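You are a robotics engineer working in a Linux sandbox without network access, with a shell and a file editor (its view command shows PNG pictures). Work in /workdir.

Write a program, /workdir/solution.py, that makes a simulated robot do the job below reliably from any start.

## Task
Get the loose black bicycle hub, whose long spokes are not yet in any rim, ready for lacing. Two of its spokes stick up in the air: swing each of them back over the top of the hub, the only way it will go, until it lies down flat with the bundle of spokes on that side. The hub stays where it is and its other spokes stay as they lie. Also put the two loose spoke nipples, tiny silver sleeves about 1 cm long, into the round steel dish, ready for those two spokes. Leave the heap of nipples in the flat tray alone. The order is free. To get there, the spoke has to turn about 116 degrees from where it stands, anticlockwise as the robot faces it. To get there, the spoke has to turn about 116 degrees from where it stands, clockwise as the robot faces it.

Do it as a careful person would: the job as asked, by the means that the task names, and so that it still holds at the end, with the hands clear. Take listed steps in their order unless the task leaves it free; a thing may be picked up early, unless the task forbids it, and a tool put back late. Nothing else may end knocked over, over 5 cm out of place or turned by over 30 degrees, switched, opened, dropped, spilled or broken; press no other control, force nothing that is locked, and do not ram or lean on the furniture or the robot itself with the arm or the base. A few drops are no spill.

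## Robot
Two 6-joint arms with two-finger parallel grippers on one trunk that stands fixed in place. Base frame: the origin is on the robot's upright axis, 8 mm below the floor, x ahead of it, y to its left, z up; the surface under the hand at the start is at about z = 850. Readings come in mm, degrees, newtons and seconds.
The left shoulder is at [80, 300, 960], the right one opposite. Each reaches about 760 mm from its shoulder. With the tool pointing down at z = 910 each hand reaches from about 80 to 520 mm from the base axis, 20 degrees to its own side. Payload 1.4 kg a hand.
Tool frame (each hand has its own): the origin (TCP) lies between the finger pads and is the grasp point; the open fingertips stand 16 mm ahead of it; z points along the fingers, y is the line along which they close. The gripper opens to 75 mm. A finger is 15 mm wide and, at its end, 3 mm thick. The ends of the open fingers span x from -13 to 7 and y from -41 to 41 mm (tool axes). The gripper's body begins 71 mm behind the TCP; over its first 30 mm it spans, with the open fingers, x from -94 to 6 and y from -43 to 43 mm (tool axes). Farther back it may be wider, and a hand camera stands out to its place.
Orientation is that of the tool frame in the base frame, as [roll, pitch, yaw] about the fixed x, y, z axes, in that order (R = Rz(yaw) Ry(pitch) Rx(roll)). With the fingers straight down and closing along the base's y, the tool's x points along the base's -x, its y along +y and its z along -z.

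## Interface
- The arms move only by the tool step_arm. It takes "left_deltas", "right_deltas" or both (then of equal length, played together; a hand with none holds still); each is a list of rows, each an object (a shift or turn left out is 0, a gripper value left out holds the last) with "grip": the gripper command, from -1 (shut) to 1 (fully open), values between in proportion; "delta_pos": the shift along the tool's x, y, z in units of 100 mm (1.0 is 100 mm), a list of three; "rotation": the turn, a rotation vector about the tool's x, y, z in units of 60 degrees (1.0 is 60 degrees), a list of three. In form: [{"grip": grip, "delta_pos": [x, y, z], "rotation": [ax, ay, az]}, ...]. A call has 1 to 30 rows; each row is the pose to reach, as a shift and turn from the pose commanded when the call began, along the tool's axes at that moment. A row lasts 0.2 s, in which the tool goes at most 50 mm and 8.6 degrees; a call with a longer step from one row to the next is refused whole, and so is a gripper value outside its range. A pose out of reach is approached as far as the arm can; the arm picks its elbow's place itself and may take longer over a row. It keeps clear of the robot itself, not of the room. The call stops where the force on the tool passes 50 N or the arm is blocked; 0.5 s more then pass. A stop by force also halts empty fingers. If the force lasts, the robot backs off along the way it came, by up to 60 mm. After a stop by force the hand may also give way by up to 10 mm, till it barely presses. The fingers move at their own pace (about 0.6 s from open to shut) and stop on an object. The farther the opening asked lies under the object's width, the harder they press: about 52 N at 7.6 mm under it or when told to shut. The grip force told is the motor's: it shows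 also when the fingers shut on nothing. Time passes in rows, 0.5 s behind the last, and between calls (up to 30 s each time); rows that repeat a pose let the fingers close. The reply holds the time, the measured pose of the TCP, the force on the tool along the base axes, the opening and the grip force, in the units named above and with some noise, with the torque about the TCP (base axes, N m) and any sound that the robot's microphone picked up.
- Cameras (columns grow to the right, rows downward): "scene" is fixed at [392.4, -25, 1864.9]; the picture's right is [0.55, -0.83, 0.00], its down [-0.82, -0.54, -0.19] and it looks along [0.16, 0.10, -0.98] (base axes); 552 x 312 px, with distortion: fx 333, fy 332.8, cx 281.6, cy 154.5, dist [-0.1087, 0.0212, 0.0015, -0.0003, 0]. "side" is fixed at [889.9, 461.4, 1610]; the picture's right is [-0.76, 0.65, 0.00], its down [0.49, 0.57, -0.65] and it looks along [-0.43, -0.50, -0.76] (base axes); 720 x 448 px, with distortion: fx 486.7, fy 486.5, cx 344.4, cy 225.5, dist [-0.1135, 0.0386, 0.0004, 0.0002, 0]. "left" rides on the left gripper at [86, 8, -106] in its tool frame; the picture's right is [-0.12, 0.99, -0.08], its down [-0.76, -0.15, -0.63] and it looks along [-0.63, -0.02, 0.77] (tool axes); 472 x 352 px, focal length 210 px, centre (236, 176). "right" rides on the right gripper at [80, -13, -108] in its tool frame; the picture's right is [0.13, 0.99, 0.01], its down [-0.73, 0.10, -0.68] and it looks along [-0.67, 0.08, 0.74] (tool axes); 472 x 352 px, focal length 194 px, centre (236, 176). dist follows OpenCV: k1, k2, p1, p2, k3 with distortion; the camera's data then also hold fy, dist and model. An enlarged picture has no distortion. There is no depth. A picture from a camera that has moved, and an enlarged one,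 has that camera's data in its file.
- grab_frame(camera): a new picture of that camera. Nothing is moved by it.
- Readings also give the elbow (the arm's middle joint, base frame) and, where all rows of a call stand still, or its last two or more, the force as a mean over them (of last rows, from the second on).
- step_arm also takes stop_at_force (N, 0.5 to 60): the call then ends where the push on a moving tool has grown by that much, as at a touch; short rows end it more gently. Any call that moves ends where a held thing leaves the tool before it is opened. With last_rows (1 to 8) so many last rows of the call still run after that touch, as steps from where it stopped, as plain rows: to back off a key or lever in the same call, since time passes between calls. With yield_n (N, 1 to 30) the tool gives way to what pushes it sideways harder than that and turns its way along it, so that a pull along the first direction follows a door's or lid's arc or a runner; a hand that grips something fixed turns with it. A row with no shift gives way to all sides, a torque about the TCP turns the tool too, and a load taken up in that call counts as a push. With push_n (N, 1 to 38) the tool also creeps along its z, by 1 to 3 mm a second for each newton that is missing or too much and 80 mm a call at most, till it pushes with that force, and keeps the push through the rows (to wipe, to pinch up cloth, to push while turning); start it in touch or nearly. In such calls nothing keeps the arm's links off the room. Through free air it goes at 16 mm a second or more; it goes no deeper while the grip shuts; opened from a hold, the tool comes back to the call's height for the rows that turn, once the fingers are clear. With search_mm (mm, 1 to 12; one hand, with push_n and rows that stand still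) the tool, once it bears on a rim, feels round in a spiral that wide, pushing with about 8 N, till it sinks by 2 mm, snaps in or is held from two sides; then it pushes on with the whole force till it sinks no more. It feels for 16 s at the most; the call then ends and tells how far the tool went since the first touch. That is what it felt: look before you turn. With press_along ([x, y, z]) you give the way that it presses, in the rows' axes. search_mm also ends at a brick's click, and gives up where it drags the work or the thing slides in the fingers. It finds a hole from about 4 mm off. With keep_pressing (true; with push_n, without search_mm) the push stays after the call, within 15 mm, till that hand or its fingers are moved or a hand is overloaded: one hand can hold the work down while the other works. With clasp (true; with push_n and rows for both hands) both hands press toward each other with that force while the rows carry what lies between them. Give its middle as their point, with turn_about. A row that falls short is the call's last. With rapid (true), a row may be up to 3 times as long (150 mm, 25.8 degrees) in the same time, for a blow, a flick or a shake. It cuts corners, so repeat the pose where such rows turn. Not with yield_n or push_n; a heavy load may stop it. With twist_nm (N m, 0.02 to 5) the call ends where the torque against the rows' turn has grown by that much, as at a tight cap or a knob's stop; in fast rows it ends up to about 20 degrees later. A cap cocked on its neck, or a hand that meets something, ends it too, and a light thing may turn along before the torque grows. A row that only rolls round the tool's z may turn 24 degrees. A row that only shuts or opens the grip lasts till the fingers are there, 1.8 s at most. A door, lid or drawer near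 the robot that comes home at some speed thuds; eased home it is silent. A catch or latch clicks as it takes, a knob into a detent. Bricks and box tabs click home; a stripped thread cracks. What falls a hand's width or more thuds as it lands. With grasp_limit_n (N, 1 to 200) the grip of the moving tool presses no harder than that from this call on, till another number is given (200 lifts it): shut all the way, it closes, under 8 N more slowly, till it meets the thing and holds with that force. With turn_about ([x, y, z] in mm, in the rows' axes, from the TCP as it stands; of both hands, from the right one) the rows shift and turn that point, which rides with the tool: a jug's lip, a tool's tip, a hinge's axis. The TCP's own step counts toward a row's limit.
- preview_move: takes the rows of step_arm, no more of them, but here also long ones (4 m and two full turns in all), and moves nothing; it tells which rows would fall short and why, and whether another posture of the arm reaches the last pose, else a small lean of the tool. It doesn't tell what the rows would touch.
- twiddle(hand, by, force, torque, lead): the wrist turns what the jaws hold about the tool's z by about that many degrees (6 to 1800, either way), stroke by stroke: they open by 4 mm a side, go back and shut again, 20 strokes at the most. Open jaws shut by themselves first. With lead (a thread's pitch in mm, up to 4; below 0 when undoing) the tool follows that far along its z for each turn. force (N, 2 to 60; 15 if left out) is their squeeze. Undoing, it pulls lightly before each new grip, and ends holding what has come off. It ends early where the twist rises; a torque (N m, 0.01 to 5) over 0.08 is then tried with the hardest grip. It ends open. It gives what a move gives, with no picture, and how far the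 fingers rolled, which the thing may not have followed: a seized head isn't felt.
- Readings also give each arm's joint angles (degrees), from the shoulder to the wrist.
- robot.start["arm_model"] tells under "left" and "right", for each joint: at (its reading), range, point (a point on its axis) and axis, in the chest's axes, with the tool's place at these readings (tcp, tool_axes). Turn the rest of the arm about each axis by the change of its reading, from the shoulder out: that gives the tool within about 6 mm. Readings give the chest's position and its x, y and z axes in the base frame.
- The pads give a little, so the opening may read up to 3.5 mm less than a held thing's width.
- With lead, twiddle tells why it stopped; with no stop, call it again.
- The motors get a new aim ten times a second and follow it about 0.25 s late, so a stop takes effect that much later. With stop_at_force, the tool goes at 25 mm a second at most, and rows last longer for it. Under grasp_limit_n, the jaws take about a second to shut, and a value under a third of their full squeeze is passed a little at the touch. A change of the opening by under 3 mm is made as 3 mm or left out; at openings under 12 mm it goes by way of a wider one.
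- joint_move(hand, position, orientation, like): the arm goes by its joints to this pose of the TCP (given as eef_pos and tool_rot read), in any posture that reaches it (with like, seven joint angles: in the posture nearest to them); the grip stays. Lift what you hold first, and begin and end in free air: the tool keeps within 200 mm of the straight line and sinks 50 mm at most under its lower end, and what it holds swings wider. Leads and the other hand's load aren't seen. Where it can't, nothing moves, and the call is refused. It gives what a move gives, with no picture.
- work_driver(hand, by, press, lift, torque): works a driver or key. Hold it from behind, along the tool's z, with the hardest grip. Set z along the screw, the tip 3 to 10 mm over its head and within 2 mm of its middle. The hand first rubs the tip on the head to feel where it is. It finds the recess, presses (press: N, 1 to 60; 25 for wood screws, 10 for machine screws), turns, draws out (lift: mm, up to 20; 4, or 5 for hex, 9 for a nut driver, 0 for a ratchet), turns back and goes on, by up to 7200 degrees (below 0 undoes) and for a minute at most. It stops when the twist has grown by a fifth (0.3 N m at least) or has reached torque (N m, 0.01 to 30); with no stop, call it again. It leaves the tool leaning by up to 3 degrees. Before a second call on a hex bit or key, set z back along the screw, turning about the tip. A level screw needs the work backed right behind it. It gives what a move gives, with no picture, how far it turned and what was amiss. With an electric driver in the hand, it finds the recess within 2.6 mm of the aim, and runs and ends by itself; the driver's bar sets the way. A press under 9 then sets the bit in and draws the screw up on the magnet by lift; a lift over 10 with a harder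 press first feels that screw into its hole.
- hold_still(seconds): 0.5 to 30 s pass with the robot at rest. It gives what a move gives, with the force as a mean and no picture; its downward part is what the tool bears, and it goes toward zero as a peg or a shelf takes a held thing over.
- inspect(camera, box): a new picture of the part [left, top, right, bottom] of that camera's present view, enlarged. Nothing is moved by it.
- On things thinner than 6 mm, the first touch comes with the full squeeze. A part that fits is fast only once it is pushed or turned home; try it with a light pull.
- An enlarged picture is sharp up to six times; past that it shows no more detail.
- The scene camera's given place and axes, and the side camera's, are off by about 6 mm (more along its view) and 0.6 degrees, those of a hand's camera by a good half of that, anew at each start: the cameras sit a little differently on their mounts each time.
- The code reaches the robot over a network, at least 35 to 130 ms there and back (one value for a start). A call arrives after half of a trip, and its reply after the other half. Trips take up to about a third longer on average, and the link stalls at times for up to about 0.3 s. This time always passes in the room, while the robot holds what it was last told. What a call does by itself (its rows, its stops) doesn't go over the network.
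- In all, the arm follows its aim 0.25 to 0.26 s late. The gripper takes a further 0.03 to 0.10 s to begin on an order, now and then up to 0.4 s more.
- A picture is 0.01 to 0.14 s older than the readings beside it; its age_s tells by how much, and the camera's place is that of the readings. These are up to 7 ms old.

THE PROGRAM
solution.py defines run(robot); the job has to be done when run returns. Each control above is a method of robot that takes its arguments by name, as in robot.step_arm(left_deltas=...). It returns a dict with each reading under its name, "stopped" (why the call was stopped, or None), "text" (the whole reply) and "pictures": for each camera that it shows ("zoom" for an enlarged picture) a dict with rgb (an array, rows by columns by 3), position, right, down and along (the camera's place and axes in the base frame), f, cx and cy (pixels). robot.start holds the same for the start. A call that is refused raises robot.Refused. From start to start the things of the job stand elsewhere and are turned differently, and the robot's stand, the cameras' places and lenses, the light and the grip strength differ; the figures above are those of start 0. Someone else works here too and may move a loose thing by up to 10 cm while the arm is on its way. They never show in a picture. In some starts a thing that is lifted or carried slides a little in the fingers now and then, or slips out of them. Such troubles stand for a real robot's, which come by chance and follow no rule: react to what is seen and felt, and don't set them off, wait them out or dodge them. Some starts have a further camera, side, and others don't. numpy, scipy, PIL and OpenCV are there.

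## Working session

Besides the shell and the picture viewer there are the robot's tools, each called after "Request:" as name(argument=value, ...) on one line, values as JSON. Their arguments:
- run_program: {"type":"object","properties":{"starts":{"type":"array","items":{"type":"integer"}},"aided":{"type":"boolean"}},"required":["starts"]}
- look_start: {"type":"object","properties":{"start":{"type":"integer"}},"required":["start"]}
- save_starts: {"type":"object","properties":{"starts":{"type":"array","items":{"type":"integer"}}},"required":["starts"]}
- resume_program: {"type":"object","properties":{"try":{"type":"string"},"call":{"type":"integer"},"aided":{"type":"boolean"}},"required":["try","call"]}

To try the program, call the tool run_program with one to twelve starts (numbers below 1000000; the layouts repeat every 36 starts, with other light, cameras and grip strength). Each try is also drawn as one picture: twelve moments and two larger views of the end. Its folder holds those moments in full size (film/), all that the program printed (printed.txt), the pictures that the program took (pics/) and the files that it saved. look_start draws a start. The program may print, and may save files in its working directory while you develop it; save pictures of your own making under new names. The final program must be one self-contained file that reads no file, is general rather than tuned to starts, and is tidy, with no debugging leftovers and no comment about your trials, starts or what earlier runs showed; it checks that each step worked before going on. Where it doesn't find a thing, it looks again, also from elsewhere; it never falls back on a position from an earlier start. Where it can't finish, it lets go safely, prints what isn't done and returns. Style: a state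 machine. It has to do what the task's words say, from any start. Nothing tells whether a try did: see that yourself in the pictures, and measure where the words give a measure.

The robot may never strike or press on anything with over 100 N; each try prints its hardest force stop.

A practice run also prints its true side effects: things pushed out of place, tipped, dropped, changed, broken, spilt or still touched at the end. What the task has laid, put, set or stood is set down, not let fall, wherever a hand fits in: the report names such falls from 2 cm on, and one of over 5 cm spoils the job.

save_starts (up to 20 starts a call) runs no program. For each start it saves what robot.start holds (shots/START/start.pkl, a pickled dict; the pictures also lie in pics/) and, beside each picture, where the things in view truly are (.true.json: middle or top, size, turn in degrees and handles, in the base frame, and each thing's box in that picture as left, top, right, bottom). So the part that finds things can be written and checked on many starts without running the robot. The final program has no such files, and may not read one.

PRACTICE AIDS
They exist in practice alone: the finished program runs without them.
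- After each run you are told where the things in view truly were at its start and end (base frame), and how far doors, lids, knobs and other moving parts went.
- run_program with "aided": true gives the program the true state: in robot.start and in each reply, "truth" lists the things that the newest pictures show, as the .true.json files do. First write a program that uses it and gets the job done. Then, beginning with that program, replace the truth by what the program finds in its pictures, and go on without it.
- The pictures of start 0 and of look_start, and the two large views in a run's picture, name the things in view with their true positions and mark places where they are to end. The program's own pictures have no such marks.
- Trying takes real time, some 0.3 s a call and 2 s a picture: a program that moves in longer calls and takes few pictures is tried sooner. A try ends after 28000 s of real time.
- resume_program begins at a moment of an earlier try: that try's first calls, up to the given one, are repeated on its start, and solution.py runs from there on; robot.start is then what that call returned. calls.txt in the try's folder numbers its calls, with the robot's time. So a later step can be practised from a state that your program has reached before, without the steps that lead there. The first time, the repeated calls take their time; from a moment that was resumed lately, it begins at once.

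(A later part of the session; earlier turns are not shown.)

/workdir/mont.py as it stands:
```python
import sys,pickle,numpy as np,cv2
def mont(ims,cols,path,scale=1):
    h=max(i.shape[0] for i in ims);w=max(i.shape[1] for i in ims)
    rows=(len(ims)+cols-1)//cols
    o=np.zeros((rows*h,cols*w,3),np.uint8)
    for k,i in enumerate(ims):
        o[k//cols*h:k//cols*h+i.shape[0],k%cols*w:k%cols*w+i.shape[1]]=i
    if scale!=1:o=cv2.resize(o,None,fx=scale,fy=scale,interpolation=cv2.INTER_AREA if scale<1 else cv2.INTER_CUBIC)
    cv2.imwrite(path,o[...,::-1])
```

View /workdir/v/sc0.png

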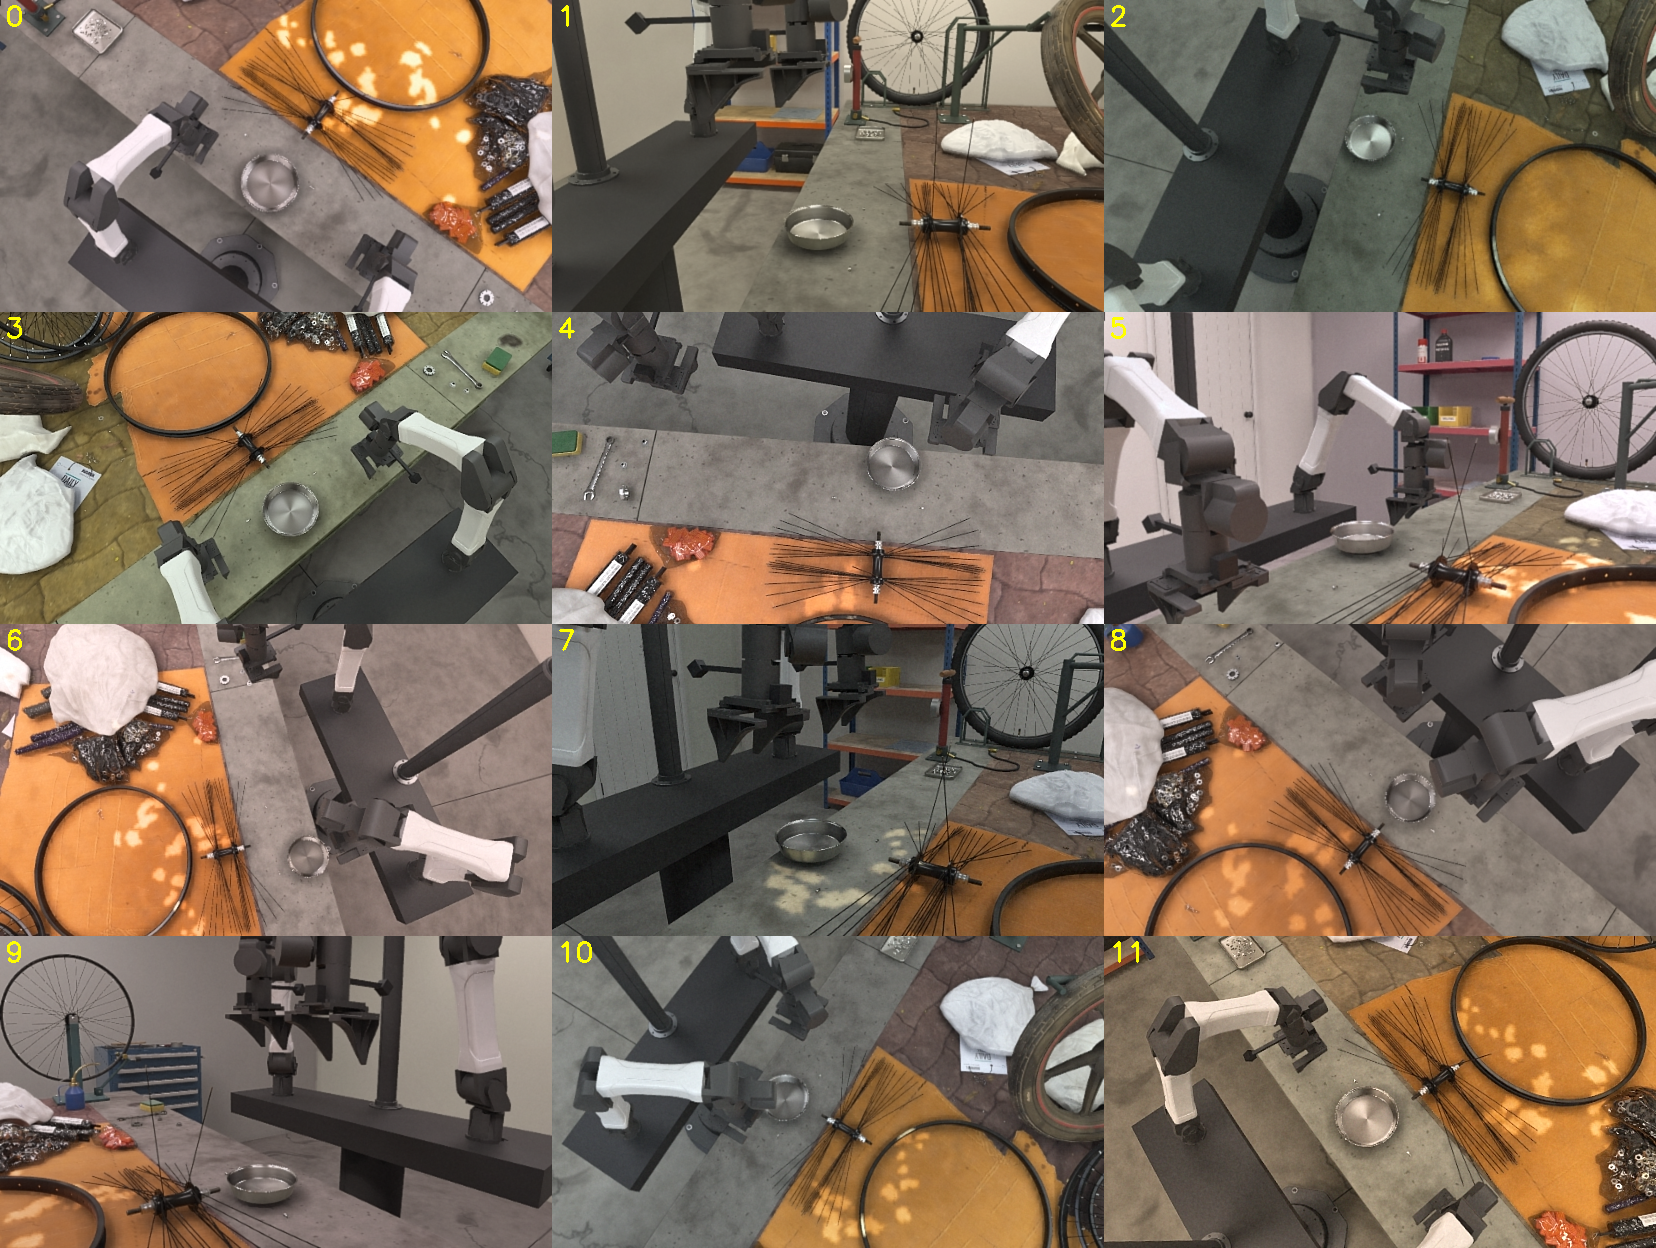

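View /workdir/v/sc12.png

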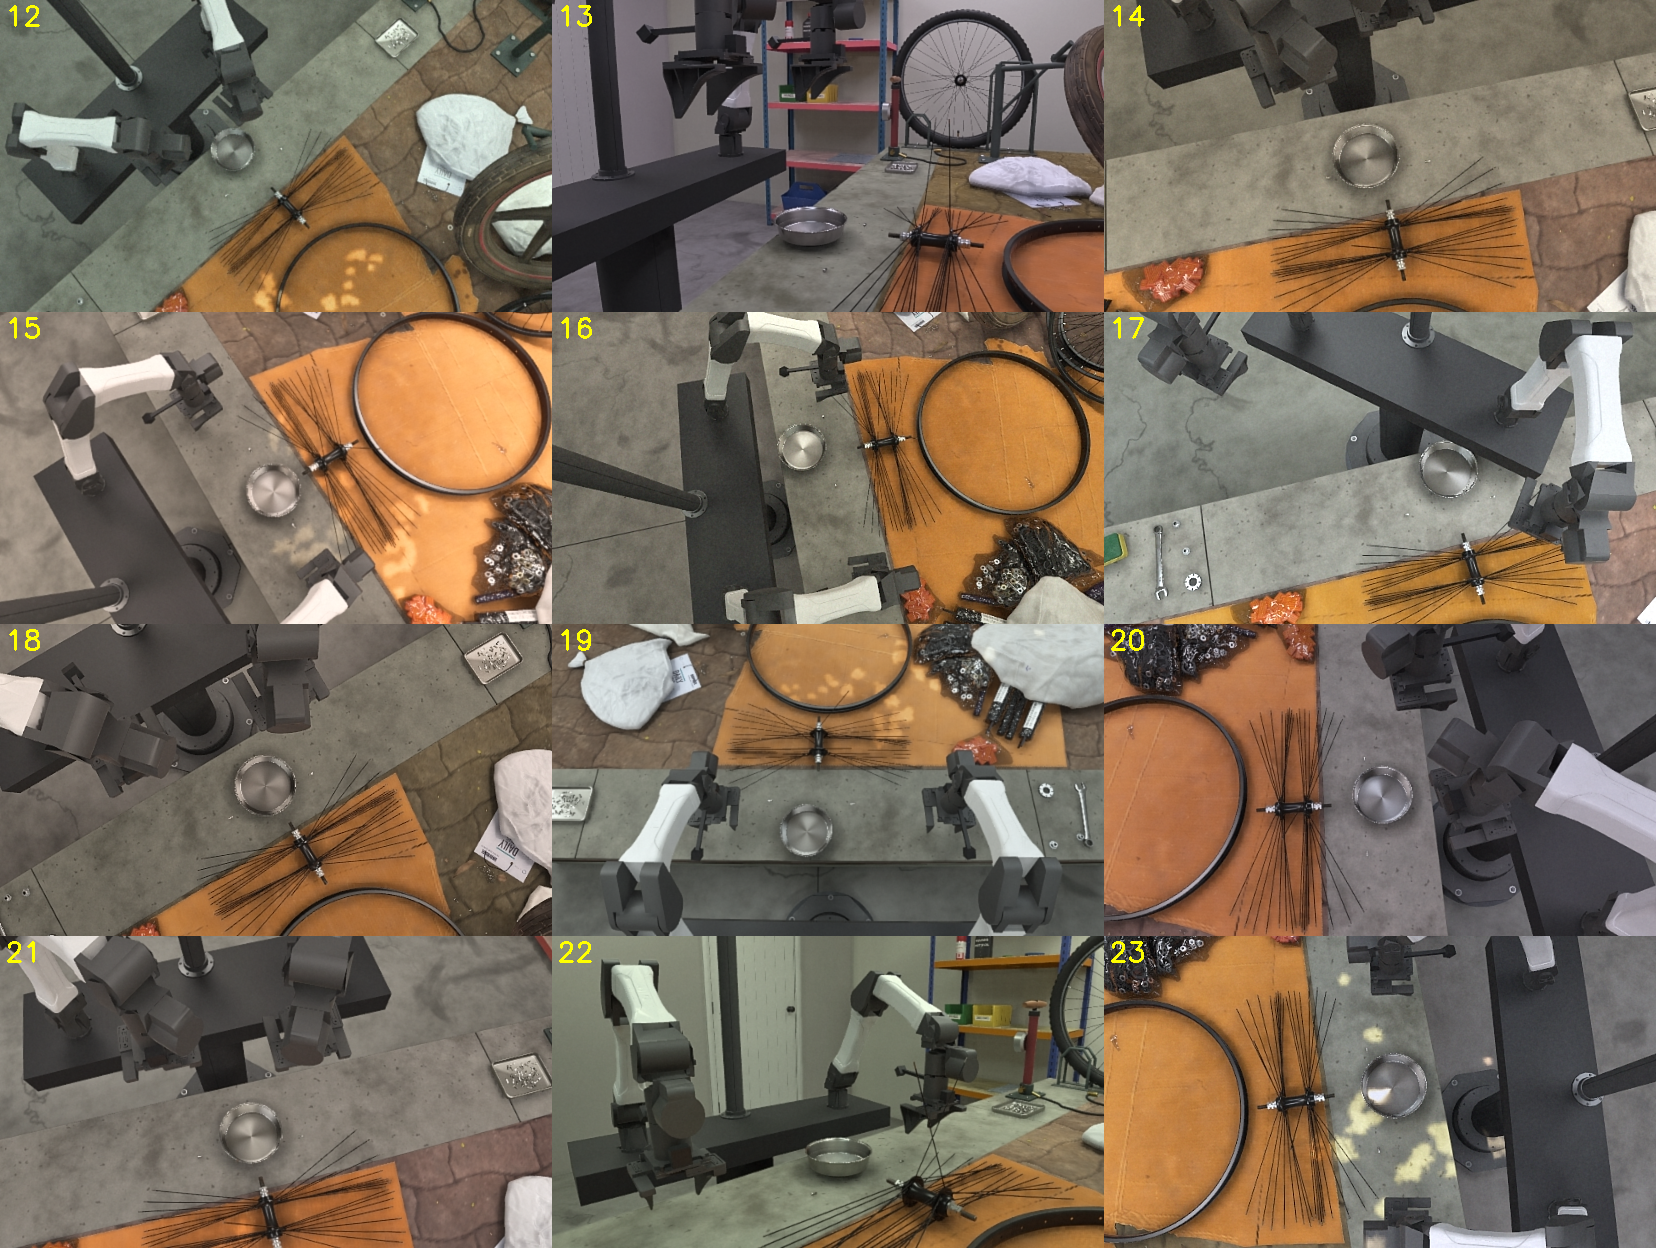

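```bash
cd /workdir; python3 -c "
from mont import *
import json
ims=[]
for s in (0,1,2,5,17,9):
    d=pickle.load(open(f'shots/{s}/start.pkl','rb'))
    i=d['pictures']['side']['rgb'].copy(); cv2.putText(i,str(s),(5,25),0,0.9,(255,255,0),2); ims.append(i)
mont(ims,2,f'v/side.png')
ims=[]
for s in (0,1,2,5,17,9):
  for c in ('left','right'):
    d=pickle.load(open(f'shots/{s}/start.pkl','rb'))
    i=d['pictures'][c]['rgb'].copy(); cv2.putText(i,str(s),(5,25),0,0.9,(255,255,0),2); ims.append(i)
mont(ims,4,f'v/hand.png')
for s in (1,17):
  d=pickle.load(open(f'shots/{s}/start.pkl','rb'))
  print(d['text']); 
for s in range(40):
  d=pickle.load(open(f'shots/{s}/start.pkl','rb'))
  p=d['pictures']
  print(s,d['chest position'],p['side']['position'],p['side']['along'],p['side']['f'],p['left']['f'],p['right']['f'])
"; cat shots/1/pics/000_scene.true.json
```

```text
t: 0.0
left_eef_pos: [307.7, 124.3, 994.9]
left_tool_rot: [-179.8, -0.4, 179.8]
left_ft_force: [-1.5, 0.3, 0.0]
left_torque: [0.0, -0.01, 0.0]
left_finger_gap: 75.0
left_finger_force: 0.0
left_joint angles: [30.9, 15.4, 0.0, 83.7, 81.1, 89.6, 30.7]
left_elbow: [137.0, 254.2, 1215.1]
right_eef_pos: [247.4, -111.7, 1023.2]
right_tool_rot: [179.9, -0.5, -179.8]
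right_ft_force: [-0.5, -1.0, -0.5]
right_torque: [-0.02, -0.01, 0.03]
right_finger_gap: 75.0
right_finger_force: 0.0
right_joint angles: [39.0, 6.7, 0.0, 87.8, 85.9, 89.6, 38.8]
right_elbow: [100.0, -267.9, 1221.9]
chest position: [0.1, -0.1, 960.0]
chest axes: [[1.0, 0.0001, 0.0], [-0.0001, 1.0, 0.0], [0.0, 0.0, 1.0]]
t: 0.0
left_eef_pos: [278.9, 426.1, 1002.8]
left_tool_rot: [-179.9, 0.1, -179.8]
left_ft_force: [-0.1, -0.3, 0.0]
left_torque: [0.0, -0.02, -0.03]
left_finger_gap: 74.9
left_finger_force: 0.0
left_joint angles: [-25.7, 4.3, 0.0, 94.9, 80.7, 89.9, -25.5]
left_elbow: [96.0, 317.0, 1222.8]
right_eef_pos: [305.9, -302.7, 1002.3]
right_tool_rot: [-179.5, 0.1, 179.9]
right_ft_force: [-0.3, 0.4, -0.1]
right_torque: [-0.01, 0.0, -0.01]
right_finger_gap: 74.9
right_finger_force: 0.0
right_joint angles: [-0.3, 3.9, 0.0, 95.5, 80.5, 90.5, -0.1]
right_elbow: [98.0, -300.1, 1223.1]
chest position: [-0.1, -0.1, 959.9]
chest axes: [[1.0, 0.0, 0.0], [0.0, 1.0, 0.0], [0.0, 0.0, 1.0]]
0 [-0.1, -0.0, 960.0] [ 889.9  461.4 1610. ] [-0.4258 -0.4958 -0.7569] 486.7 210.0 194.5
1 [0.1, -0.1, 960.0] [1150.9  289.9 1712.5] [-0.6157 -0.255  -0.7456] 582.4 223.0 188.9
2 [0.1, -0.0, 959.9] [1090.1  234.7 1843.4] [-0.5823 -0.1188 -0.8043] 570.9 186.9 204.6
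3 [-0.1, -0.0, 960.0] [ 216.7 -435.8 1668.3] [ 0.3003  0.4914 -0.8175] 465.3 214.8 185.6
4 [-0.0, 0.1, 960.0] [1146.5 -239.5 1337.2] [-0.8377  0.2005 -0.508 ] 570.9 192.1 212.9
5 [0.1, -0.1, 960.0] [ 932.4  205.5 1646.6] [-0.5522 -0.1888 -0.812 ] 473.3 179.5 215.0
6 [-0.2, 0.1, 960.1] [ 623.7  680.6 1166.5] [-0.275  -0.9011 -0.3352] 523.6 214.8 221.5
7 [0.0, -0.2, 960.1] [ 796.6  288.  1489.5] [-0.5146 -0.3296 -0.7915] 469.9 219.2 175.8
8 [-0.0, -0.2, 959.9] [ 929.9 -312.1 1775.4] [-0.4792  0.3471 -0.8062] 554.1 175.9 203.1
9 [-0.1, 0.1, 959.9] [  16.   652.4 1055.5] [ 0.5313 -0.8279 -0.1798] 565.2 179.2 210.6
10 [0.0, -0.0, 960.1] [ 787.2  202.9 1519.5] [-0.4925 -0.2587 -0.831 ] 498.9 220.6 187.6
11 [0.1, 0.1, 960.0] [1039.5 -537.6 1248. ] [-0.6915  0.6683 -0.2743] 541.1 177.6 190.2
12 [-0.1, 0.0, 960.0] [ 876.1  248.6 1513.9] [-0.5414 -0.2793 -0.793 ] 468.9 188.0 213.8
13 [0.1, 0.2, 960.1] [ 478.1  809.3 1058.7] [-0.034  -0.9838 -0.1762] 548.6 219.4 177.9
14 [0.1, 0.1, 959.9] [ 806.  -642.4 1072.7] [-0.4819  0.8519 -0.2048] 549.1 212.3 214.6
15 [0.0, 0.1, 960.0] [1020.   784.5 1677.7] [-0.4719 -0.6714 -0.5714] 576.6 219.7 179.1
16 [0.1, 0.1, 960.0] [1073.7  120.9 1427.7] [-0.8231 -0.013  -0.5677] 582.4 221.0 187.1
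17 [-0.1, -0.1, 959.9] [1386.3  123.4 1559.6] [-0.8511 -0.0067 -0.525 ] 565.2 211.6 178.6
18 [0.0, -0.1, 960.0] [ 904.6  470.6 1339.9] [-0.5905 -0.5108 -0.6248] 502.0 177.2 214.8
19 [0.1, 0.0, 960.2] [ 582.5 -571.1 1533. ] [-0.1304  0.7169 -0.6848] 576.6 193.7 214.8
20 [0.1, 0.0, 960.0] [ 823.6  759.6 1562.6] [-0.3631 -0.7129 -0.5999] 582.4 177.0 198.2
21 [0.1, -0.0, 960.0] [ 580.3 -543.5 1383.2] [-0.2671  0.7174 -0.6434] 559.6 195.9 178.9
22 [-0.0, 0.1, 959.9] [ 198.2 -427.3 1656.5] [ 0.2323  0.5258 -0.8183] 451.2 213.9 184.5
23 [0.1, -0.1, 960.1] [ 766.   736.6 1213.5] [-0.2772 -0.9321 -0.2332] 559.6 194.0 203.0
24 [-0.1, -0.1, 960.2] [ 787.4  663.5 1355. ] [-0.3241 -0.8547 -0.4055] 559.2 205.0 218.4
25 [0.0, -0.0, 959.9] [ 900.5 -251.2 1346.8] [-0.619   0.4618 -0.6352] 576.6 215.0 196.8
26 [-0.1, -0.0, 960.1] [ 852.6 -396.7 1296.8] [-0.6081  0.5669 -0.5558] 582.4 219.7 219.8
27 [0.2, -0.0, 959.9] [ 970.1  369.2 1756.5] [-0.5082 -0.3578 -0.7834] 565.2 202.7 207.1
28 [0.1, 0.3, 960.1] [ 970.   607.  1160.7] [-0.6492 -0.7406 -0.1733] 532.7 210.2 209.7
29 [0.0, 0.2, 960.1] [1024.6 -229.7 1433.8] [-0.7628  0.2988 -0.5734] 559.6 195.1 220.6
30 [-0.1, 0.2, 960.1] [ 604.3 -601.8 1191.8] [-0.3422  0.8708 -0.353 ] 568.6 179.9 220.4
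31 [0.1, -0.2, 960.0] [1051.1  447.3 1443.8] [-0.6291 -0.5079 -0.5884] 482.5 222.7 207.9
32 [-0.0, 0.1, 960.0] [ 865.9 -252.6 1650.2] [-0.4776  0.3638 -0.7997] 540.2 183.3 193.9
33 [-0.0, 0.1, 959.9] [1031.6 -453.9 1149.1] [-0.7937  0.5921 -0.1394] 543.7 188.0 213.1
34 [-0.3, 0.1, 959.9] [ 784.7  325.4 1651.4] [-0.4547 -0.305  -0.8368] 489.8 203.2 219.4
35 [0.0, 0.1, 960.0] [1203.5 -547.  1739.5] [-0.6673  0.3519 -0.6564] 559.6 178.3 194.8
36 [-0.0, -0.1, 959.9] [ 900.8  689.  1223.5] [-0.4239 -0.8704 -0.2503] 516.1 209.1 197.2
37 [0.2, -0.1, 959.9] [ 661.2  696.2 1144. ] [-0.3089 -0.9028 -0.2992] 562.9 179.2 221.2
38 [-0.0, 0.0, 960.0] [ 515.5 -581.6 1589.6] [-0.1495  0.6752 -0.7223] 548.6 220.0 192.1
39 [-0.1, 0.1, 960.1] [ 735.1  722.6 1330.7] [-0.233  -0.9017 -0.3643] 570.9 186.0 188.8
{"time_s": 0.0, "things": [{"name": "spoke", "centre": [644.0, -11.0, 882.0], "moves": "turns", "axis": [-1.0, 0.06, 0.0], "pivot": [651.0, 35.0, 765.0], "now": -131.8, "shut_open": [-132.0, 132.0], "box": [405, 118, 423, 219]}, {"name": "spoke", "centre": [605.0, 64.0, 876.0], "moves": "turns", "axis": [-1.0, 0.06, 0.0], "pivot": [596.0, -2.0, 769.0], "now": 131.8, "shut_open": [-132.0, 132.0], "box": [376, 102, 386, 233]}, {"name": "steel parts dish", "centre": [387.0, 6.0, 762.0], "size": [132.0, 129.0, 39.0], "yaw": -99.0, "tilt": 0, "foot_top_z": [742.0, 781.0], "box": [231, 205, 302, 250]}, {"name": "spoke", "centre": [545.0, 147.0, 766.0], "moves": "turns", "axis": [-1.0, 0.06, 0.0], "pivot": [594.0, 32.0, 788.0], "now": 61.4, "shut_open": [-132.0, 132.0], "box": [321, 186, 377, 215]}, {"name": "spoke", "centre": [560.0, 160.0, 759.0], "moves": "turns", "axis": [-1.0, 0.06, 0.0], "pivot": [594.0, 40.0, 776.0], "now": 17.8, "shut_open": [-132.0, 132.0], "box": [333, 183, 373, 216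]}, {"name": "spoke", "centre": [580.0, 162.0, 752.0], "moves": "turns", "axis": [-1.0, 0.06, 0.0], "pivot": [594.0, 37.0, 762.0], "now": -25.9, "shut_open": [-132.0, 132.0], "box": [348, 183, 371, 217]}, {"name": "spoke", "centre": [597.0, 152.0, 750.0], "moves": "turns", "axis": [-1.0, 0.06, 0.0], "pivot": [594.0, 26.0, 752.0], "now": -68.9, "shut_open": [-132.0, 132.0], "box": [362, 183, 371, 216]}, {"name": "spoke", "centre": [617.0, 149.0, 769.0], "moves": "turns", "axis": [-1.0, 0.06, 0.0], "pivot": [598.0, 26.0, 792.0], "now": 80.3, "shut_open": [-132.0, 132.0], "box": [377, 185, 379, 215]}, {"name": "spoke", "centre": [615.0, 161.0, 765.0], "moves": "turns", "axis": [-1.0, 0.06, 0.0], "pivot": [599.0, 37.0, 783.0], "now": 38.1, "shut_open": [-132.0, 132.0], "box": [375, 182, 378, 215]}, {"name": "spoke", "centre": [606.0, 144.0, 749.0], "moves": "turns", "axis": [-1.0, 0.06, 0.0], "pivot": [598.0, 18.0, 751.0], "now": -89.2, "shut_open": [-132.0, 132.0], "box": [368, 185, 376, 236]}, {"name": "spoke", "centre": [543.0, -94.0, 768.0], "moves": "turns", "axis": [-1.0, 0.06, 0.0], "pivot": [593.0, 19.0, 793.0], "now": -102.4, "shut_open": [-132.0, 132.0], "box": [325, 215, 377, 318]}, {"name": "spoke", "centre": [613.0, 164.0, 758.0], "moves": "turns", "axis": [-1.0, 0.06, 0.0], "pivot": [599.0, 39.0, 768.0], "now": -5.2, "shut_open": [-132.0, 132.0], "box": [372, 182, 377, 213]}, {"name": "spoke", "centre": [610.0, 158.0, 751.0], "moves": "turns", "axis": [-1.0, 0.06, 0.0], "pivot": [599.0, 32.0, 756.0], "now": -48.1, "shut_open": [-132.0, 132.0], "box": [370, 182, 376, 215]}, {"name": "spoked rear hub", "centre": [624.0, 17.0, 772.0], "size": [54.0, 52.0, 170.0], "yaw": -93.0, "tilt": 90, "foot_top_z": [746.0, 798.0], "box": [347, 211, 439, 242]}, {"name": "spoke",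 "centre": [552.0, -112.0, 766.0], "moves": "turns", "axis": [-1.0, 0.06, 0.0], "pivot": [592.0, 5.0, 788.0], "now": -60.9, "shut_open": [-132.0, 132.0], "box": [343, 220, 380, 318]}, {"name": "spoke", "centre": [647.0, 150.0, 769.0], "moves": "turns", "axis": [-1.0, 0.06, 0.0], "pivot": [650.0, 26.0, 791.0], "now": 69.9, "shut_open": [-132.0, 132.0], "box": [380, 184, 406, 215]}]}
```

View /workdir/v/side.png

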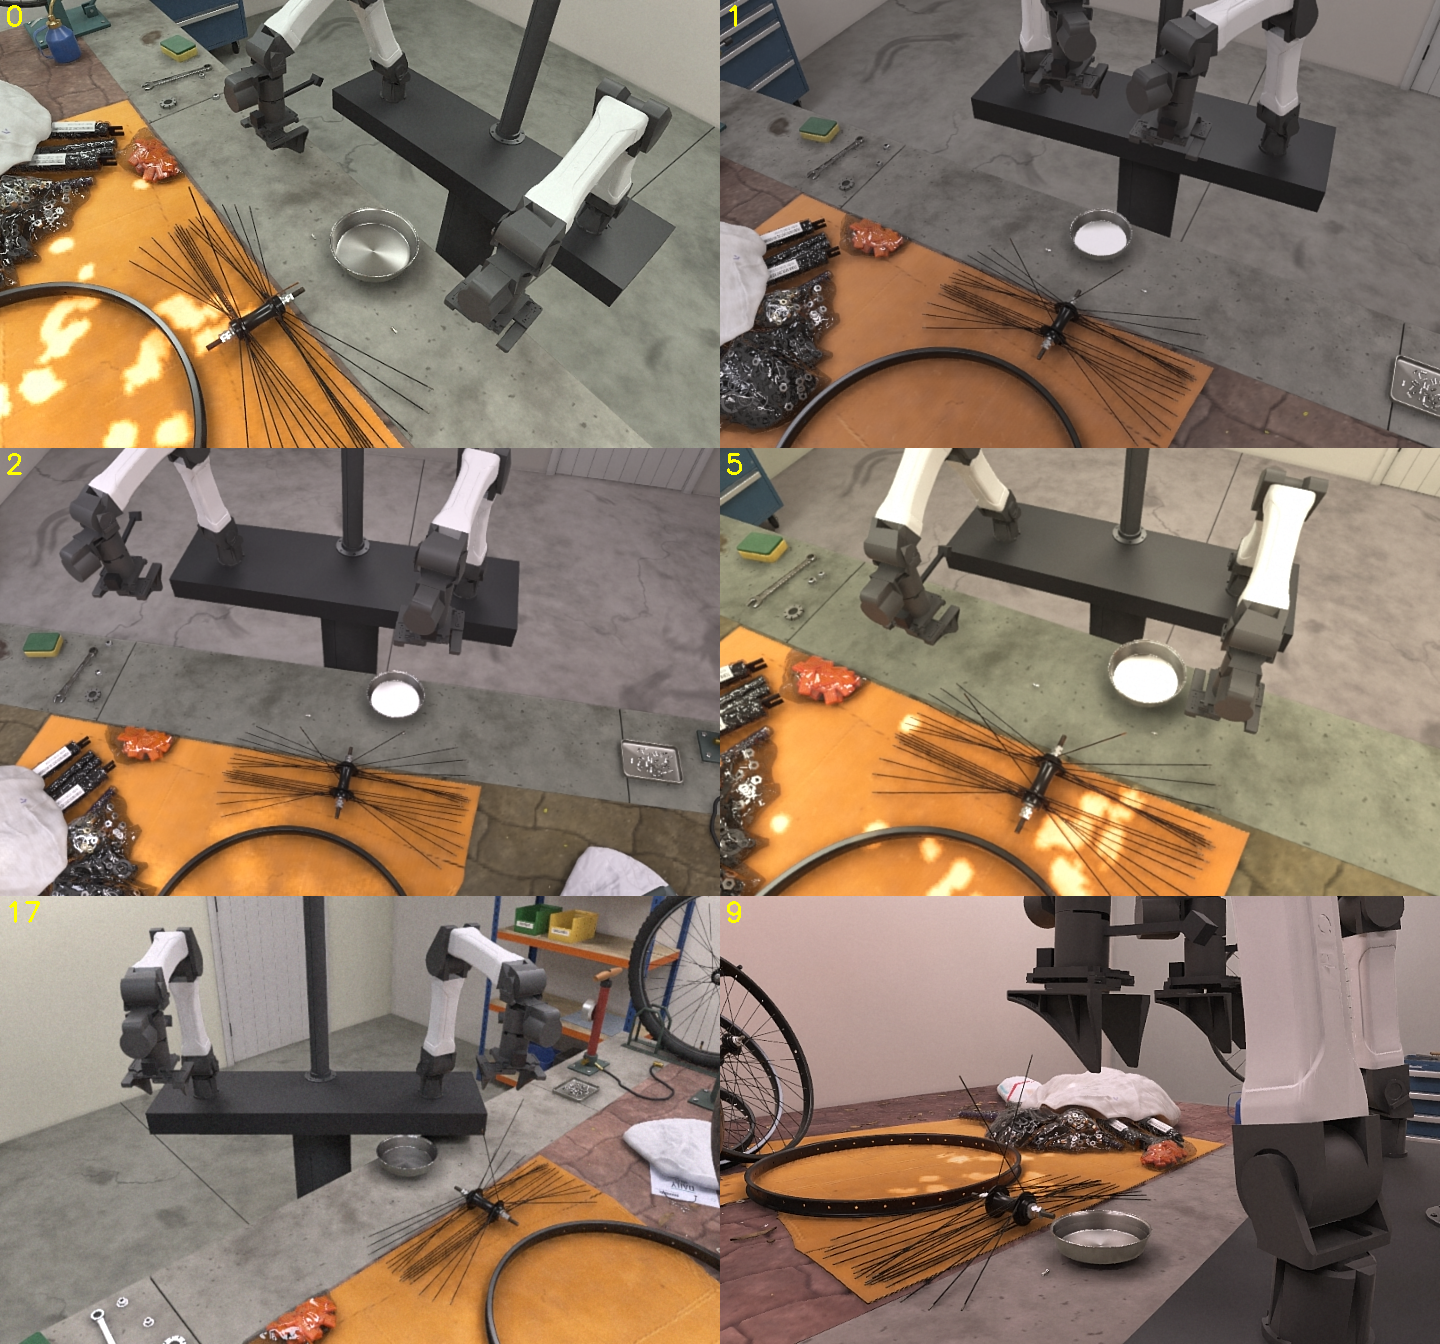

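View /workdir/v/hand.png

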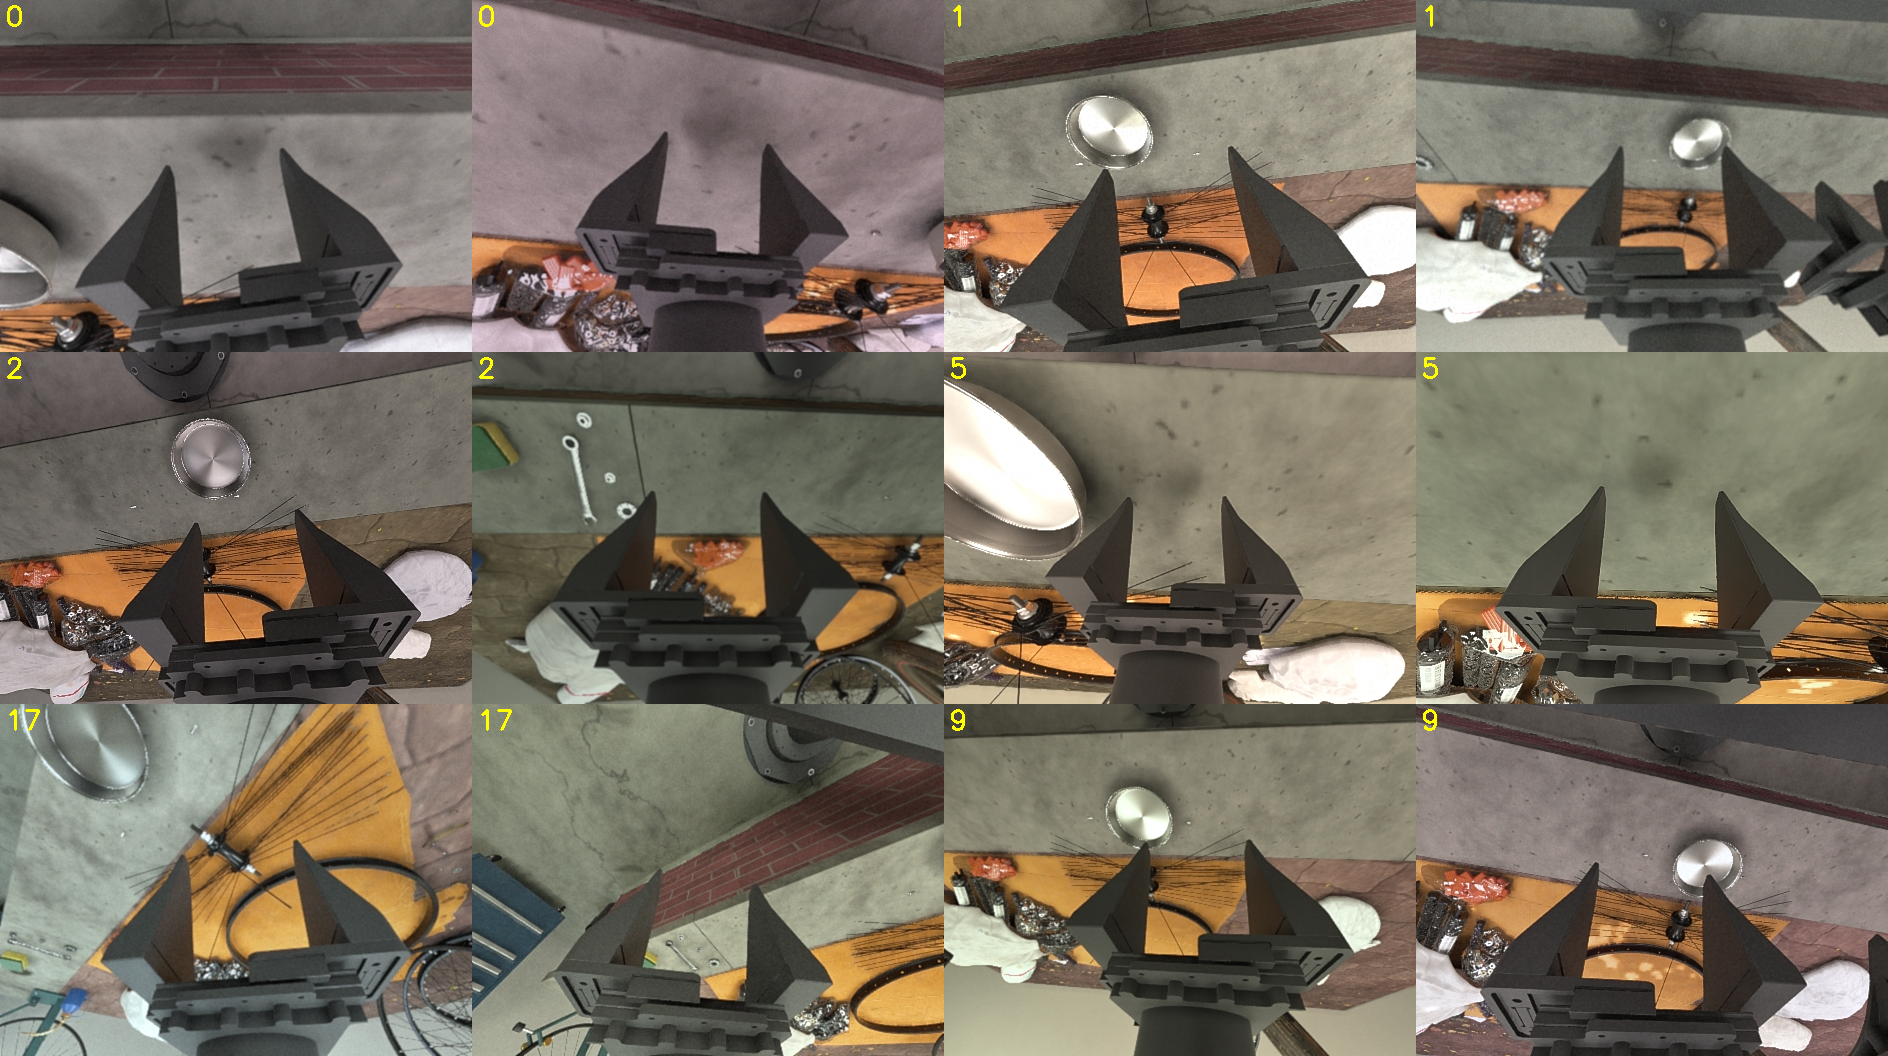

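```bash
cd /workdir; cat > solution.py <<'E'
import pickle, numpy as np, cv2
def proj(p,X):
    d=np.array(X,float)-p['position']; x=d@p['right']/(d@p['along']); y=d@p['down']/(d@p['along'])
    if p.get('dist') is not None:
        k1,k2,p1,p2,k3=p['dist']; r=x*x+y*y; s=1+k1*r+k2*r*r
        x,y=x*s+2*p1*x*y+p2*(r+2*x*x),y*s+p1*(r+2*y*y)+2*p2*x*y
    return np.array([p['f']*x+p['cx'],p.get('fy',p['f'])*y+p['cy']])
def run(robot):
    s=robot.start; log=[s]
    print([a for a in dir(robot) if not a.startswith('_')])
    tr=s['truth']; print(type(tr), len(tr))
    for cam in ('scene','side'):
        p=s['pictures'][cam]; H,W=p['rgb'].shape[:2]
        for X,z in (([720,43,880],2.5),([720,43,880],6),([525,-56,853],6),([525,-56,853],3)):
            u=proj(p,X)
            r=robot.inspect(camera=cam,box=[int(u[0]-W/z/2),int(u[1]-H/z/2),int(u[0]+W/z/2),int(u[1]+H/z/2)]); log.append(r)
            print(r.get('t'),{k:{a:(b if a!='rgb' else b.shape) for a,b in v.items()} for k,v in r['pictures'].items()})
    r=robot.inspect(camera='right',box=[170,100,330,260]); log.append(r)
    print(r['text'],list(r),{k:{a:(b if a!='rgb' else b.shape) for a,b in v.items()} for k,v in r['pictures'].items()})
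    r=robot.step_arm(right_deltas=[{'delta_pos':[0,0,-0.3]}]); log.append(r)
    print(r['text'],list(r['pictures']))
    r=robot.preview_move(right_deltas=[{'delta_pos':[-3,0,-0.3]}]); log.append(r)
    print(r)
    pickle.dump(log,open('log.pkl','wb'))
E
```

```text
(no output)
```

Request:
run_program(starts=[0], aided=true)

```text
start 0: the program ran to its end; ended at 2 s after 11 calls; force stops 0; side effects: none; picture: runs/003_start0/film.png
truly, at the start (base frame, mm): spoke middle [748.0, 11.0, 1011.0], turned to -131.8 degrees (shut -132.0, open 132.0); spoke middle [703.0, 97.0, 1003.0], turned to 131.8 degrees (shut -132.0, open 132.0); spoke nipple middle [525.0, -56.0, 853.0], turned -93.0 degrees; steel parts dish middle [465.0, 55.0, 875.0], turned 72.0 degrees; spoke middle [634.0, 191.0, 877.0], turned to 61.4 degrees (shut -132.0, open 132.0); spoke middle [651.0, 206.0, 870.0], turned to 17.8 degrees (shut -132.0, open 132.0); spoke middle [674.0, 209.0, 862.0], turned to -25.9 degrees (shut -132.0, open 132.0); spoke middle [694.0, 198.0, 859.0], turned to -68.9 degrees (shut -132.0, open 132.0); spoke middle [644.0, -106.0, 877.0], turned to -60.9 degrees (shut -132.0, open 132.0); spoke middle [654.0, -118.0, 870.0], turned to -17.7 degrees (shut -132.0, open 132.0); rear axle nut middle [420.0, -620.0, 855.0], turned -74.0 degrees; spoke middle [633.0, -85.0, 880.0], turned to -102.4 degrees (shut -132.0, open 132.0); spoke middle [708.0, 204.0, 861.0], turned to -48.1 degrees (shut -132.0, open 132.0); spoke middle [665.0, -119.0, 863.0], turned to 26.2 degrees (shut -132.0, open 132.0); spoke middle [712.0, 212.0, 868.0], turned to -5.2 degrees (shut -132.0, open 132.0); spoke middle [705.0, 189.0, 858.0], turned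 to -89.2 degrees (shut -132.0, open 132.0)
truly, at the end (base frame, mm): spoke middle [748.0, 11.0, 1011.0], turned to -131.8 degrees (shut -132.0, open 132.0); spoke middle [703.0, 97.0, 1003.0], turned to 131.8 degrees (shut -132.0, open 132.0); spoke nipple middle [525.0, -56.0, 853.0], turned -93.0 degrees; steel parts dish middle [465.0, 55.0, 875.0], turned 72.0 degrees; spoke middle [634.0, 191.0, 877.0], turned to 61.4 degrees (shut -132.0, open 132.0); spoke middle [651.0, 206.0, 870.0], turned to 17.8 degrees (shut -132.0, open 132.0); spoke middle [674.0, 209.0, 862.0], turned to -25.9 degrees (shut -132.0, open 132.0); spoke middle [694.0, 198.0, 859.0], turned to -68.9 degrees (shut -132.0, open 132.0); spoke middle [644.0, -106.0, 877.0], turned to -60.9 degrees (shut -132.0, open 132.0); spoke middle [654.0, -118.0, 870.0], turned to -17.7 degrees (shut -132.0, open 132.0); rear axle nut middle [420.0, -620.0, 855.0], turned -74.0 degrees; spoke middle [633.0, -85.0, 880.0], turned to -102.4 degrees (shut -132.0, open 132.0); spoke middle [708.0, 204.0, 861.0], turned to -48.1 degrees (shut -132.0, open 132.0); spoke middle [712.0, 212.0, 868.0], turned to -5.2 degrees (shut -132.0, open 132.0); spoke middle [705.0, 189.0, 858.0], turned to -89.2 degrees (shut -132.0, open 132.0); spoke middle [714.0, 208.0, 876.0], turned to 38.1 degrees (shut -132.0, open 132.0)
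truly, parts that move: spoke turns from -132 (shut) to 132 (open) degrees: -131.8 at the start, -131.8 to -131.8 on the way, -131.8 at the end; spoke turns from -132 (shut) to 132 (open) degrees: 131.8 at the start, 131.8 to 131.8 on the way, 131.8 at the end; spoke turns from -132 (shut) to 132 (open) degrees: 61.4 at the start, 61.4 to 61.4 on the way, 61.4 at the end; spoke turns from -132 (shut) to 132 (open) degrees: 17.8 at the start, 17.8 to 17.8 on the way, 17.8 at the end; spoke turns from -132 (shut) to 132 (open) degrees: -25.9 at the start, -25.9 to -25.9 on the way, -25.9 at the end; spoke turns from -132 (shut) to 132 (open) degrees: -68.9 at the start, -68.9 to -68.9 on the way, -68.9 at the end; spoke turns from -132 (shut) to 132 (open) degrees: -60.9 at the start, -60.9 to -60.9 on the way, -60.9 at the end; spoke turns from -132 (shut) to 132 (open) degrees: -17.7 at the start, -17.7 to -17.7 on the way, -17.7 at the end
poke', 'centre': [703.0, 97.0, 1003.0], 'moves': 'turns', 'axis': [-1.0, 0.05, 0.0], 'pivot': [694.0, 20.0, 880.0], 'now': 131.8, 'shut_open': [-132.0, 132.0]}, {'name': 'spoke nipple', 'centre': [525.0, -56.0, 853.0], 'size': [6.0, 6.0, 13.0], 'yaw': -93.0, 'tilt': 82, 'foot_top_z': [849.0, 857.0]}, {'name': 'steel parts dish', 'centre': [465.0, 55.0, 875.0], 'size': [169.0, 165.0, 49.0], 'yaw': 72.0, 'tilt': 0, 'foot_top_z': [850.0, 899.0]}, {'name': 'spoke', 'centre': [634.0, 191.0, 877.0], 'moves': 'turns', 'axis': [-1.0, 0.05, 0.0], 'pivot': [691.0, 60.0, 903.0], 'now': 61.4, 'shut_open': [-132.0, 132.0]}, {'name': 'spoke', 'centre': [651.0, 206.0, 870.0], 'moves': 'turns', 'axis': [-1.0, 0.05, 0.0], 'pivot': [692.0, 69.0, 889.0], 'now': 17.8, 'shut_open': [-132.0, 132.0]}, {'name': 'spoke', 'centre': [674.0, 209.0, 862.0], 'moves':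 'turns', 'axis': [-1.0, 0.05, 0.0], 'pivot': [691.0, 66.0, 872.0], 'now': -25.9, 'shut_open': [-132.0, 132.0]}, {'name': 'spoke', 'centre': [694.0, 198.0, 859.0], 'moves': 'turns', 'axis': [-1.0, 0.05, 0.0], 'pivot': [691.0, 53.0, 862.0], 'now': -68.9, 'shut_open': [-132.0, 132.0]}, {'name': 'spoke', 'centre': [644.0, -106.0, 877.0], 'moves': 'turns', 'axis': [-1.0, 0.05, 0.0], 'pivot': [689.0, 29.0, 903.0], 'now': -60.9, 'shut_open': [-132.0, 132.0]}, {'name': 'spoke', 'centre': [654.0, -118.0, 870.0], 'moves': 'turns', 'axis': [-1.0, 0.05, 0.0], 'pivot': [689.0, 21.0, 889.0], 'now': -17.7, 'shut_open': [-132.0, 132.0]}, {'name': 'rear axle nut', 'centre': [420.0, -620.0, 855.0], 'size': [18.0, 16.0, 10.0], 'yaw': -74.0, 'tilt': 0, 'foot_top_z': [850.0, 860.0]}, {'name': 'spoke', 'centre': [633.0, -85.0, 880.0], 'moves': 'turns', 'axis': [-1.0, 0.05, 0.0], 'pivot': [690.0, 45.0, 909.0], 'now': -102.4, 'shut_open': [-132.0, 132.0]}, {'name': 'spoke', 'centre': [708.0, 204.0, 861.0], 'moves': 'turns', 'axis': [-1.0, 0.05, 0.0], 'pivot': [696.0, 60.0, 866.0], 'now': -48.1, 'shut_open': [-132.0, 132.0]}, {'name': 'spoke', 'centre': [712.0, 212.0, 868.0], 'moves': 'turns', 'axis': [-1.0, 0.05, 0.0], 'pivot': [697.0, 68.0, 880.0], 'now': -5.2, 'shut_open': [-132.0, 132.0]}, {'name': 'spoke', 'centre': [705.0, 189.0, 858.0], 'moves': 'turns', 'axis': [-1.0, 0.05, 0.0], 'pivot': [695.0, 44.0, 860.0], 'now': -89.2, 'shut_open': [-132.0, 132.0]}, {'name': 'spoke', 'centre': [714.0, 208.0, 876.0], 'moves': 'turns', 'axis': [-1.0, 0.05, 0.0], 'pivot': [697.0, 65.0, 897.0], 'now': 38.1, 'shut_open': [-132.0, 132.0]}], 'pictures': {}}
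```

```bash
cd /workdir; ls runs/003_start0 runs/003_start0/*/; cat runs/003_start0/calls.txt | cut -c1-200; cut -c1-420 runs/003_start0/printed.txt | grep -v '^left_' | head -70
```

```text
runs/003_start0:
calls.txt
film
film.png
log.pkl
pics
printed.txt
solution.py

runs/003_start0/film/:
00_0s.png
01_0s.png
02_0s.png
03_0s.png
04_0s.png
05_0s.png
06_2s.png
07_2s.png
08_2s.png
09_2s.png
10_2s.png
11_2s.png

runs/003_start0/pics/:
000_left.json
000_left.png
000_right.json
000_right.png
000_scene.json
000_scene.png
000_side.json
000_side.png
001_zoom.json
001_zoom.png
002_zoom.json
002_zoom.png
003_zoom.json
003_zoom.png
004_zoom.json
004_zoom.png
005_zoom.json
005_zoom.png
006_zoom.json
006_zoom.png
007_zoom.json
007_zoom.png
008_zoom.json
008_zoom.png
009_zoom.json
009_zoom.png
1 0.1 s inspect
2 0.2 s inspect
3 0.2 s inspect
4 0.3 s inspect
5 0.4 s inspect
6 0.5 s inspect
7 0.6 s inspect
8 0.7 s inspect
9 0.8 s inspect
10 1.6 s step_arm
11 1.7 s preview_move
['Refused', 'start']
<class 'list'> 16
None {'zoom': {'position': array([ 392.4,  -25. , 1864.9]), 'right': array([ 0.5516, -0.8341,  0.    ]), 'down': array([-0.8191, -0.5417, -0.1885]), 'along': array([ 0.1572,  0.104 , -0.9821]), 'f': 808.6, 'cx': 174.0, 'cy': 255.8, 'age_s': 0.022, 'rgb': (315, 552, 3)}}
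None {'zoom': {'position': array([ 392.4,  -25. , 1864.9]), 'right': array([ 0.5516, -0.8341,  0.    ]), 'down': array([-0.8191, -0.5417, -0.1885]), 'along': array([ 0.1572,  0.104 , -0.9821]), 'f': 1975.0, 'cx': 39.1, 'cy': 393.9, 'age_s': 0.045, 'rgb': (315, 552, 3)}}
None {'zoom': {'position': array([ 392.4,  -25. , 1864.9]), 'right': array([ 0.5516, -0.8341,  0.    ]), 'down': array([-0.8191, -0.5417, -0.1885]), 'along': array([ 0.1572,  0.104 , -0.9821]), 'f': 1980.9, 'cx': 81.3, 'cy': -37.8, 'age_s': 0.025, 'rgb': (315, 552, 3)}}
None {'zoom': {'position': array([ 392.4,  -25. , 1864.9]), 'right': array([ 0.5516, -0.8341,  0.    ]), 'down': array([-0.8191, -0.5417, -0.1885]), 'along': array([ 0.1572,  0.104 , -0.9821]), 'f': 980.8, 'cx': 177.2, 'cy': 59.4, 'age_s': 0.048, 'rgb': (315, 552, 3)}}
None {'zoom': {'position': array([ 889.9,  461.4, 1610. ]), 'right': array([-0.7587,  0.6515,  0.    ]), 'down': array([ 0.4931,  0.5742, -0.6535]), 'along': array([-0.4258, -0.4958, -0.7569]), 'f': 1176.4, 'cx': 573.5, 'cy': 3.8, 'age_s': 0.031, 'rgb': (450, 720, 3)}}
None {'zoom': {'position': array([ 889.9,  461.4, 1610. ]), 'right': array([-0.7587,  0.6515,  0.    ]), 'down': array([ 0.4931,  0.5742, -0.6535]), 'along': array([-0.4258, -0.4958, -0.7569]), 'f': 2860.5, 'cx': 863.3, 'cy': -301.9, 'age_s': 0.044, 'rgb': (450, 720, 3)}}
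None {'zoom': {'position': array([ 889.9,  461.4, 1610. ]), 'right': array([-0.7587,  0.6515,  0.    ]), 'down': array([ 0.4931,  0.5742, -0.6535]), 'along': array([-0.4258, -0.4958, -0.7569]), 'f': 2906.5, 'cx': 542.6, 'cy': 177.0, 'age_s': 0.034, 'rgb': (450, 720, 3)}}
None {'zoom': {'position': array([ 889.9,  461.4, 1610. ]), 'right': array([-0.7587,  0.6515,  0.    ]), 'down': array([ 0.4931,  0.5742, -0.6535]), 'along': array([-0.4258, -0.4958, -0.7569]), 'f': 1443.6, 'cx': 452.3, 'cy': 200.8, 'age_s': 0.023, 'rgb': (450, 720, 3)}}
2.20 times; it has an f, cx and cy of its own ['stopped', 'text', '2.20 times; it has an f, cx and cy of its own', 'truth', 'pictures'] {'zoom': {'position': array([ 316.1, -316.3,  992.6]), 'right': array([-0.1227,  0.9923, -0.0151]), 'down': array([0.7336, 0.101 , 0.6721]), 'along': array([ 0.6684,  0.0714, -0.7403]), 'f': 427.9, 'cx': 205.2, 'cy': 167.2, 'age_s': 0.026, 'rgb': (352, 472, 3)}}
t: 1.6
right_eef_pos: [392.6, -303.1, 907.7]
right_tool_rot: [-179.9, -1.3, 179.8]
right_ft_force: [-0.3, 0.4, -2.5]
right_torque: [0.04, -0.09, -0.01]
right_finger_gap: 74.9
right_finger_force: 0.1
right_joint angles: [-0.5, 25.8, 0.0, 89.6, 65.9, 90.1, -0.3]
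right_elbow: [195.0, -301.0, 1198.0]
right joints allow a turn about the tool's z of: [120.0, -120.0]
chest position: [-0.1, -0.0, 960.0]
chest axes: [[1.0, 0.0, 0.0], [0.0, 1.0, 0.0], [0.0, 0.0, 1.0]] []
{'stopped': None, 'text': 'right hand would fall short: row 1 (row 1: joint 4 at its end (1 is at the shoulder); short by 200.0 mm and 0.0 degrees; no clear posture reaches the last pose from here)', 'right hand would fall short': 'row 1 (row 1: joint 4 at its end (1 is at the shoulder); short by 200.0 mm and 0.0 degrees; no clear posture reaches the last pose from here)', 'truth': [{'name': 'spoke', 'centre': [748.0
```

```bash
cd /workdir; python3 -c "
from mont import *
ims=[cv2.imread(f'runs/003_start0/pics/00{i}_zoom.png')[...,::-1] for i in (1,2,3,5,6,7)]
mont(ims,2,'v/a.png')"
```

```text
(no output)
```

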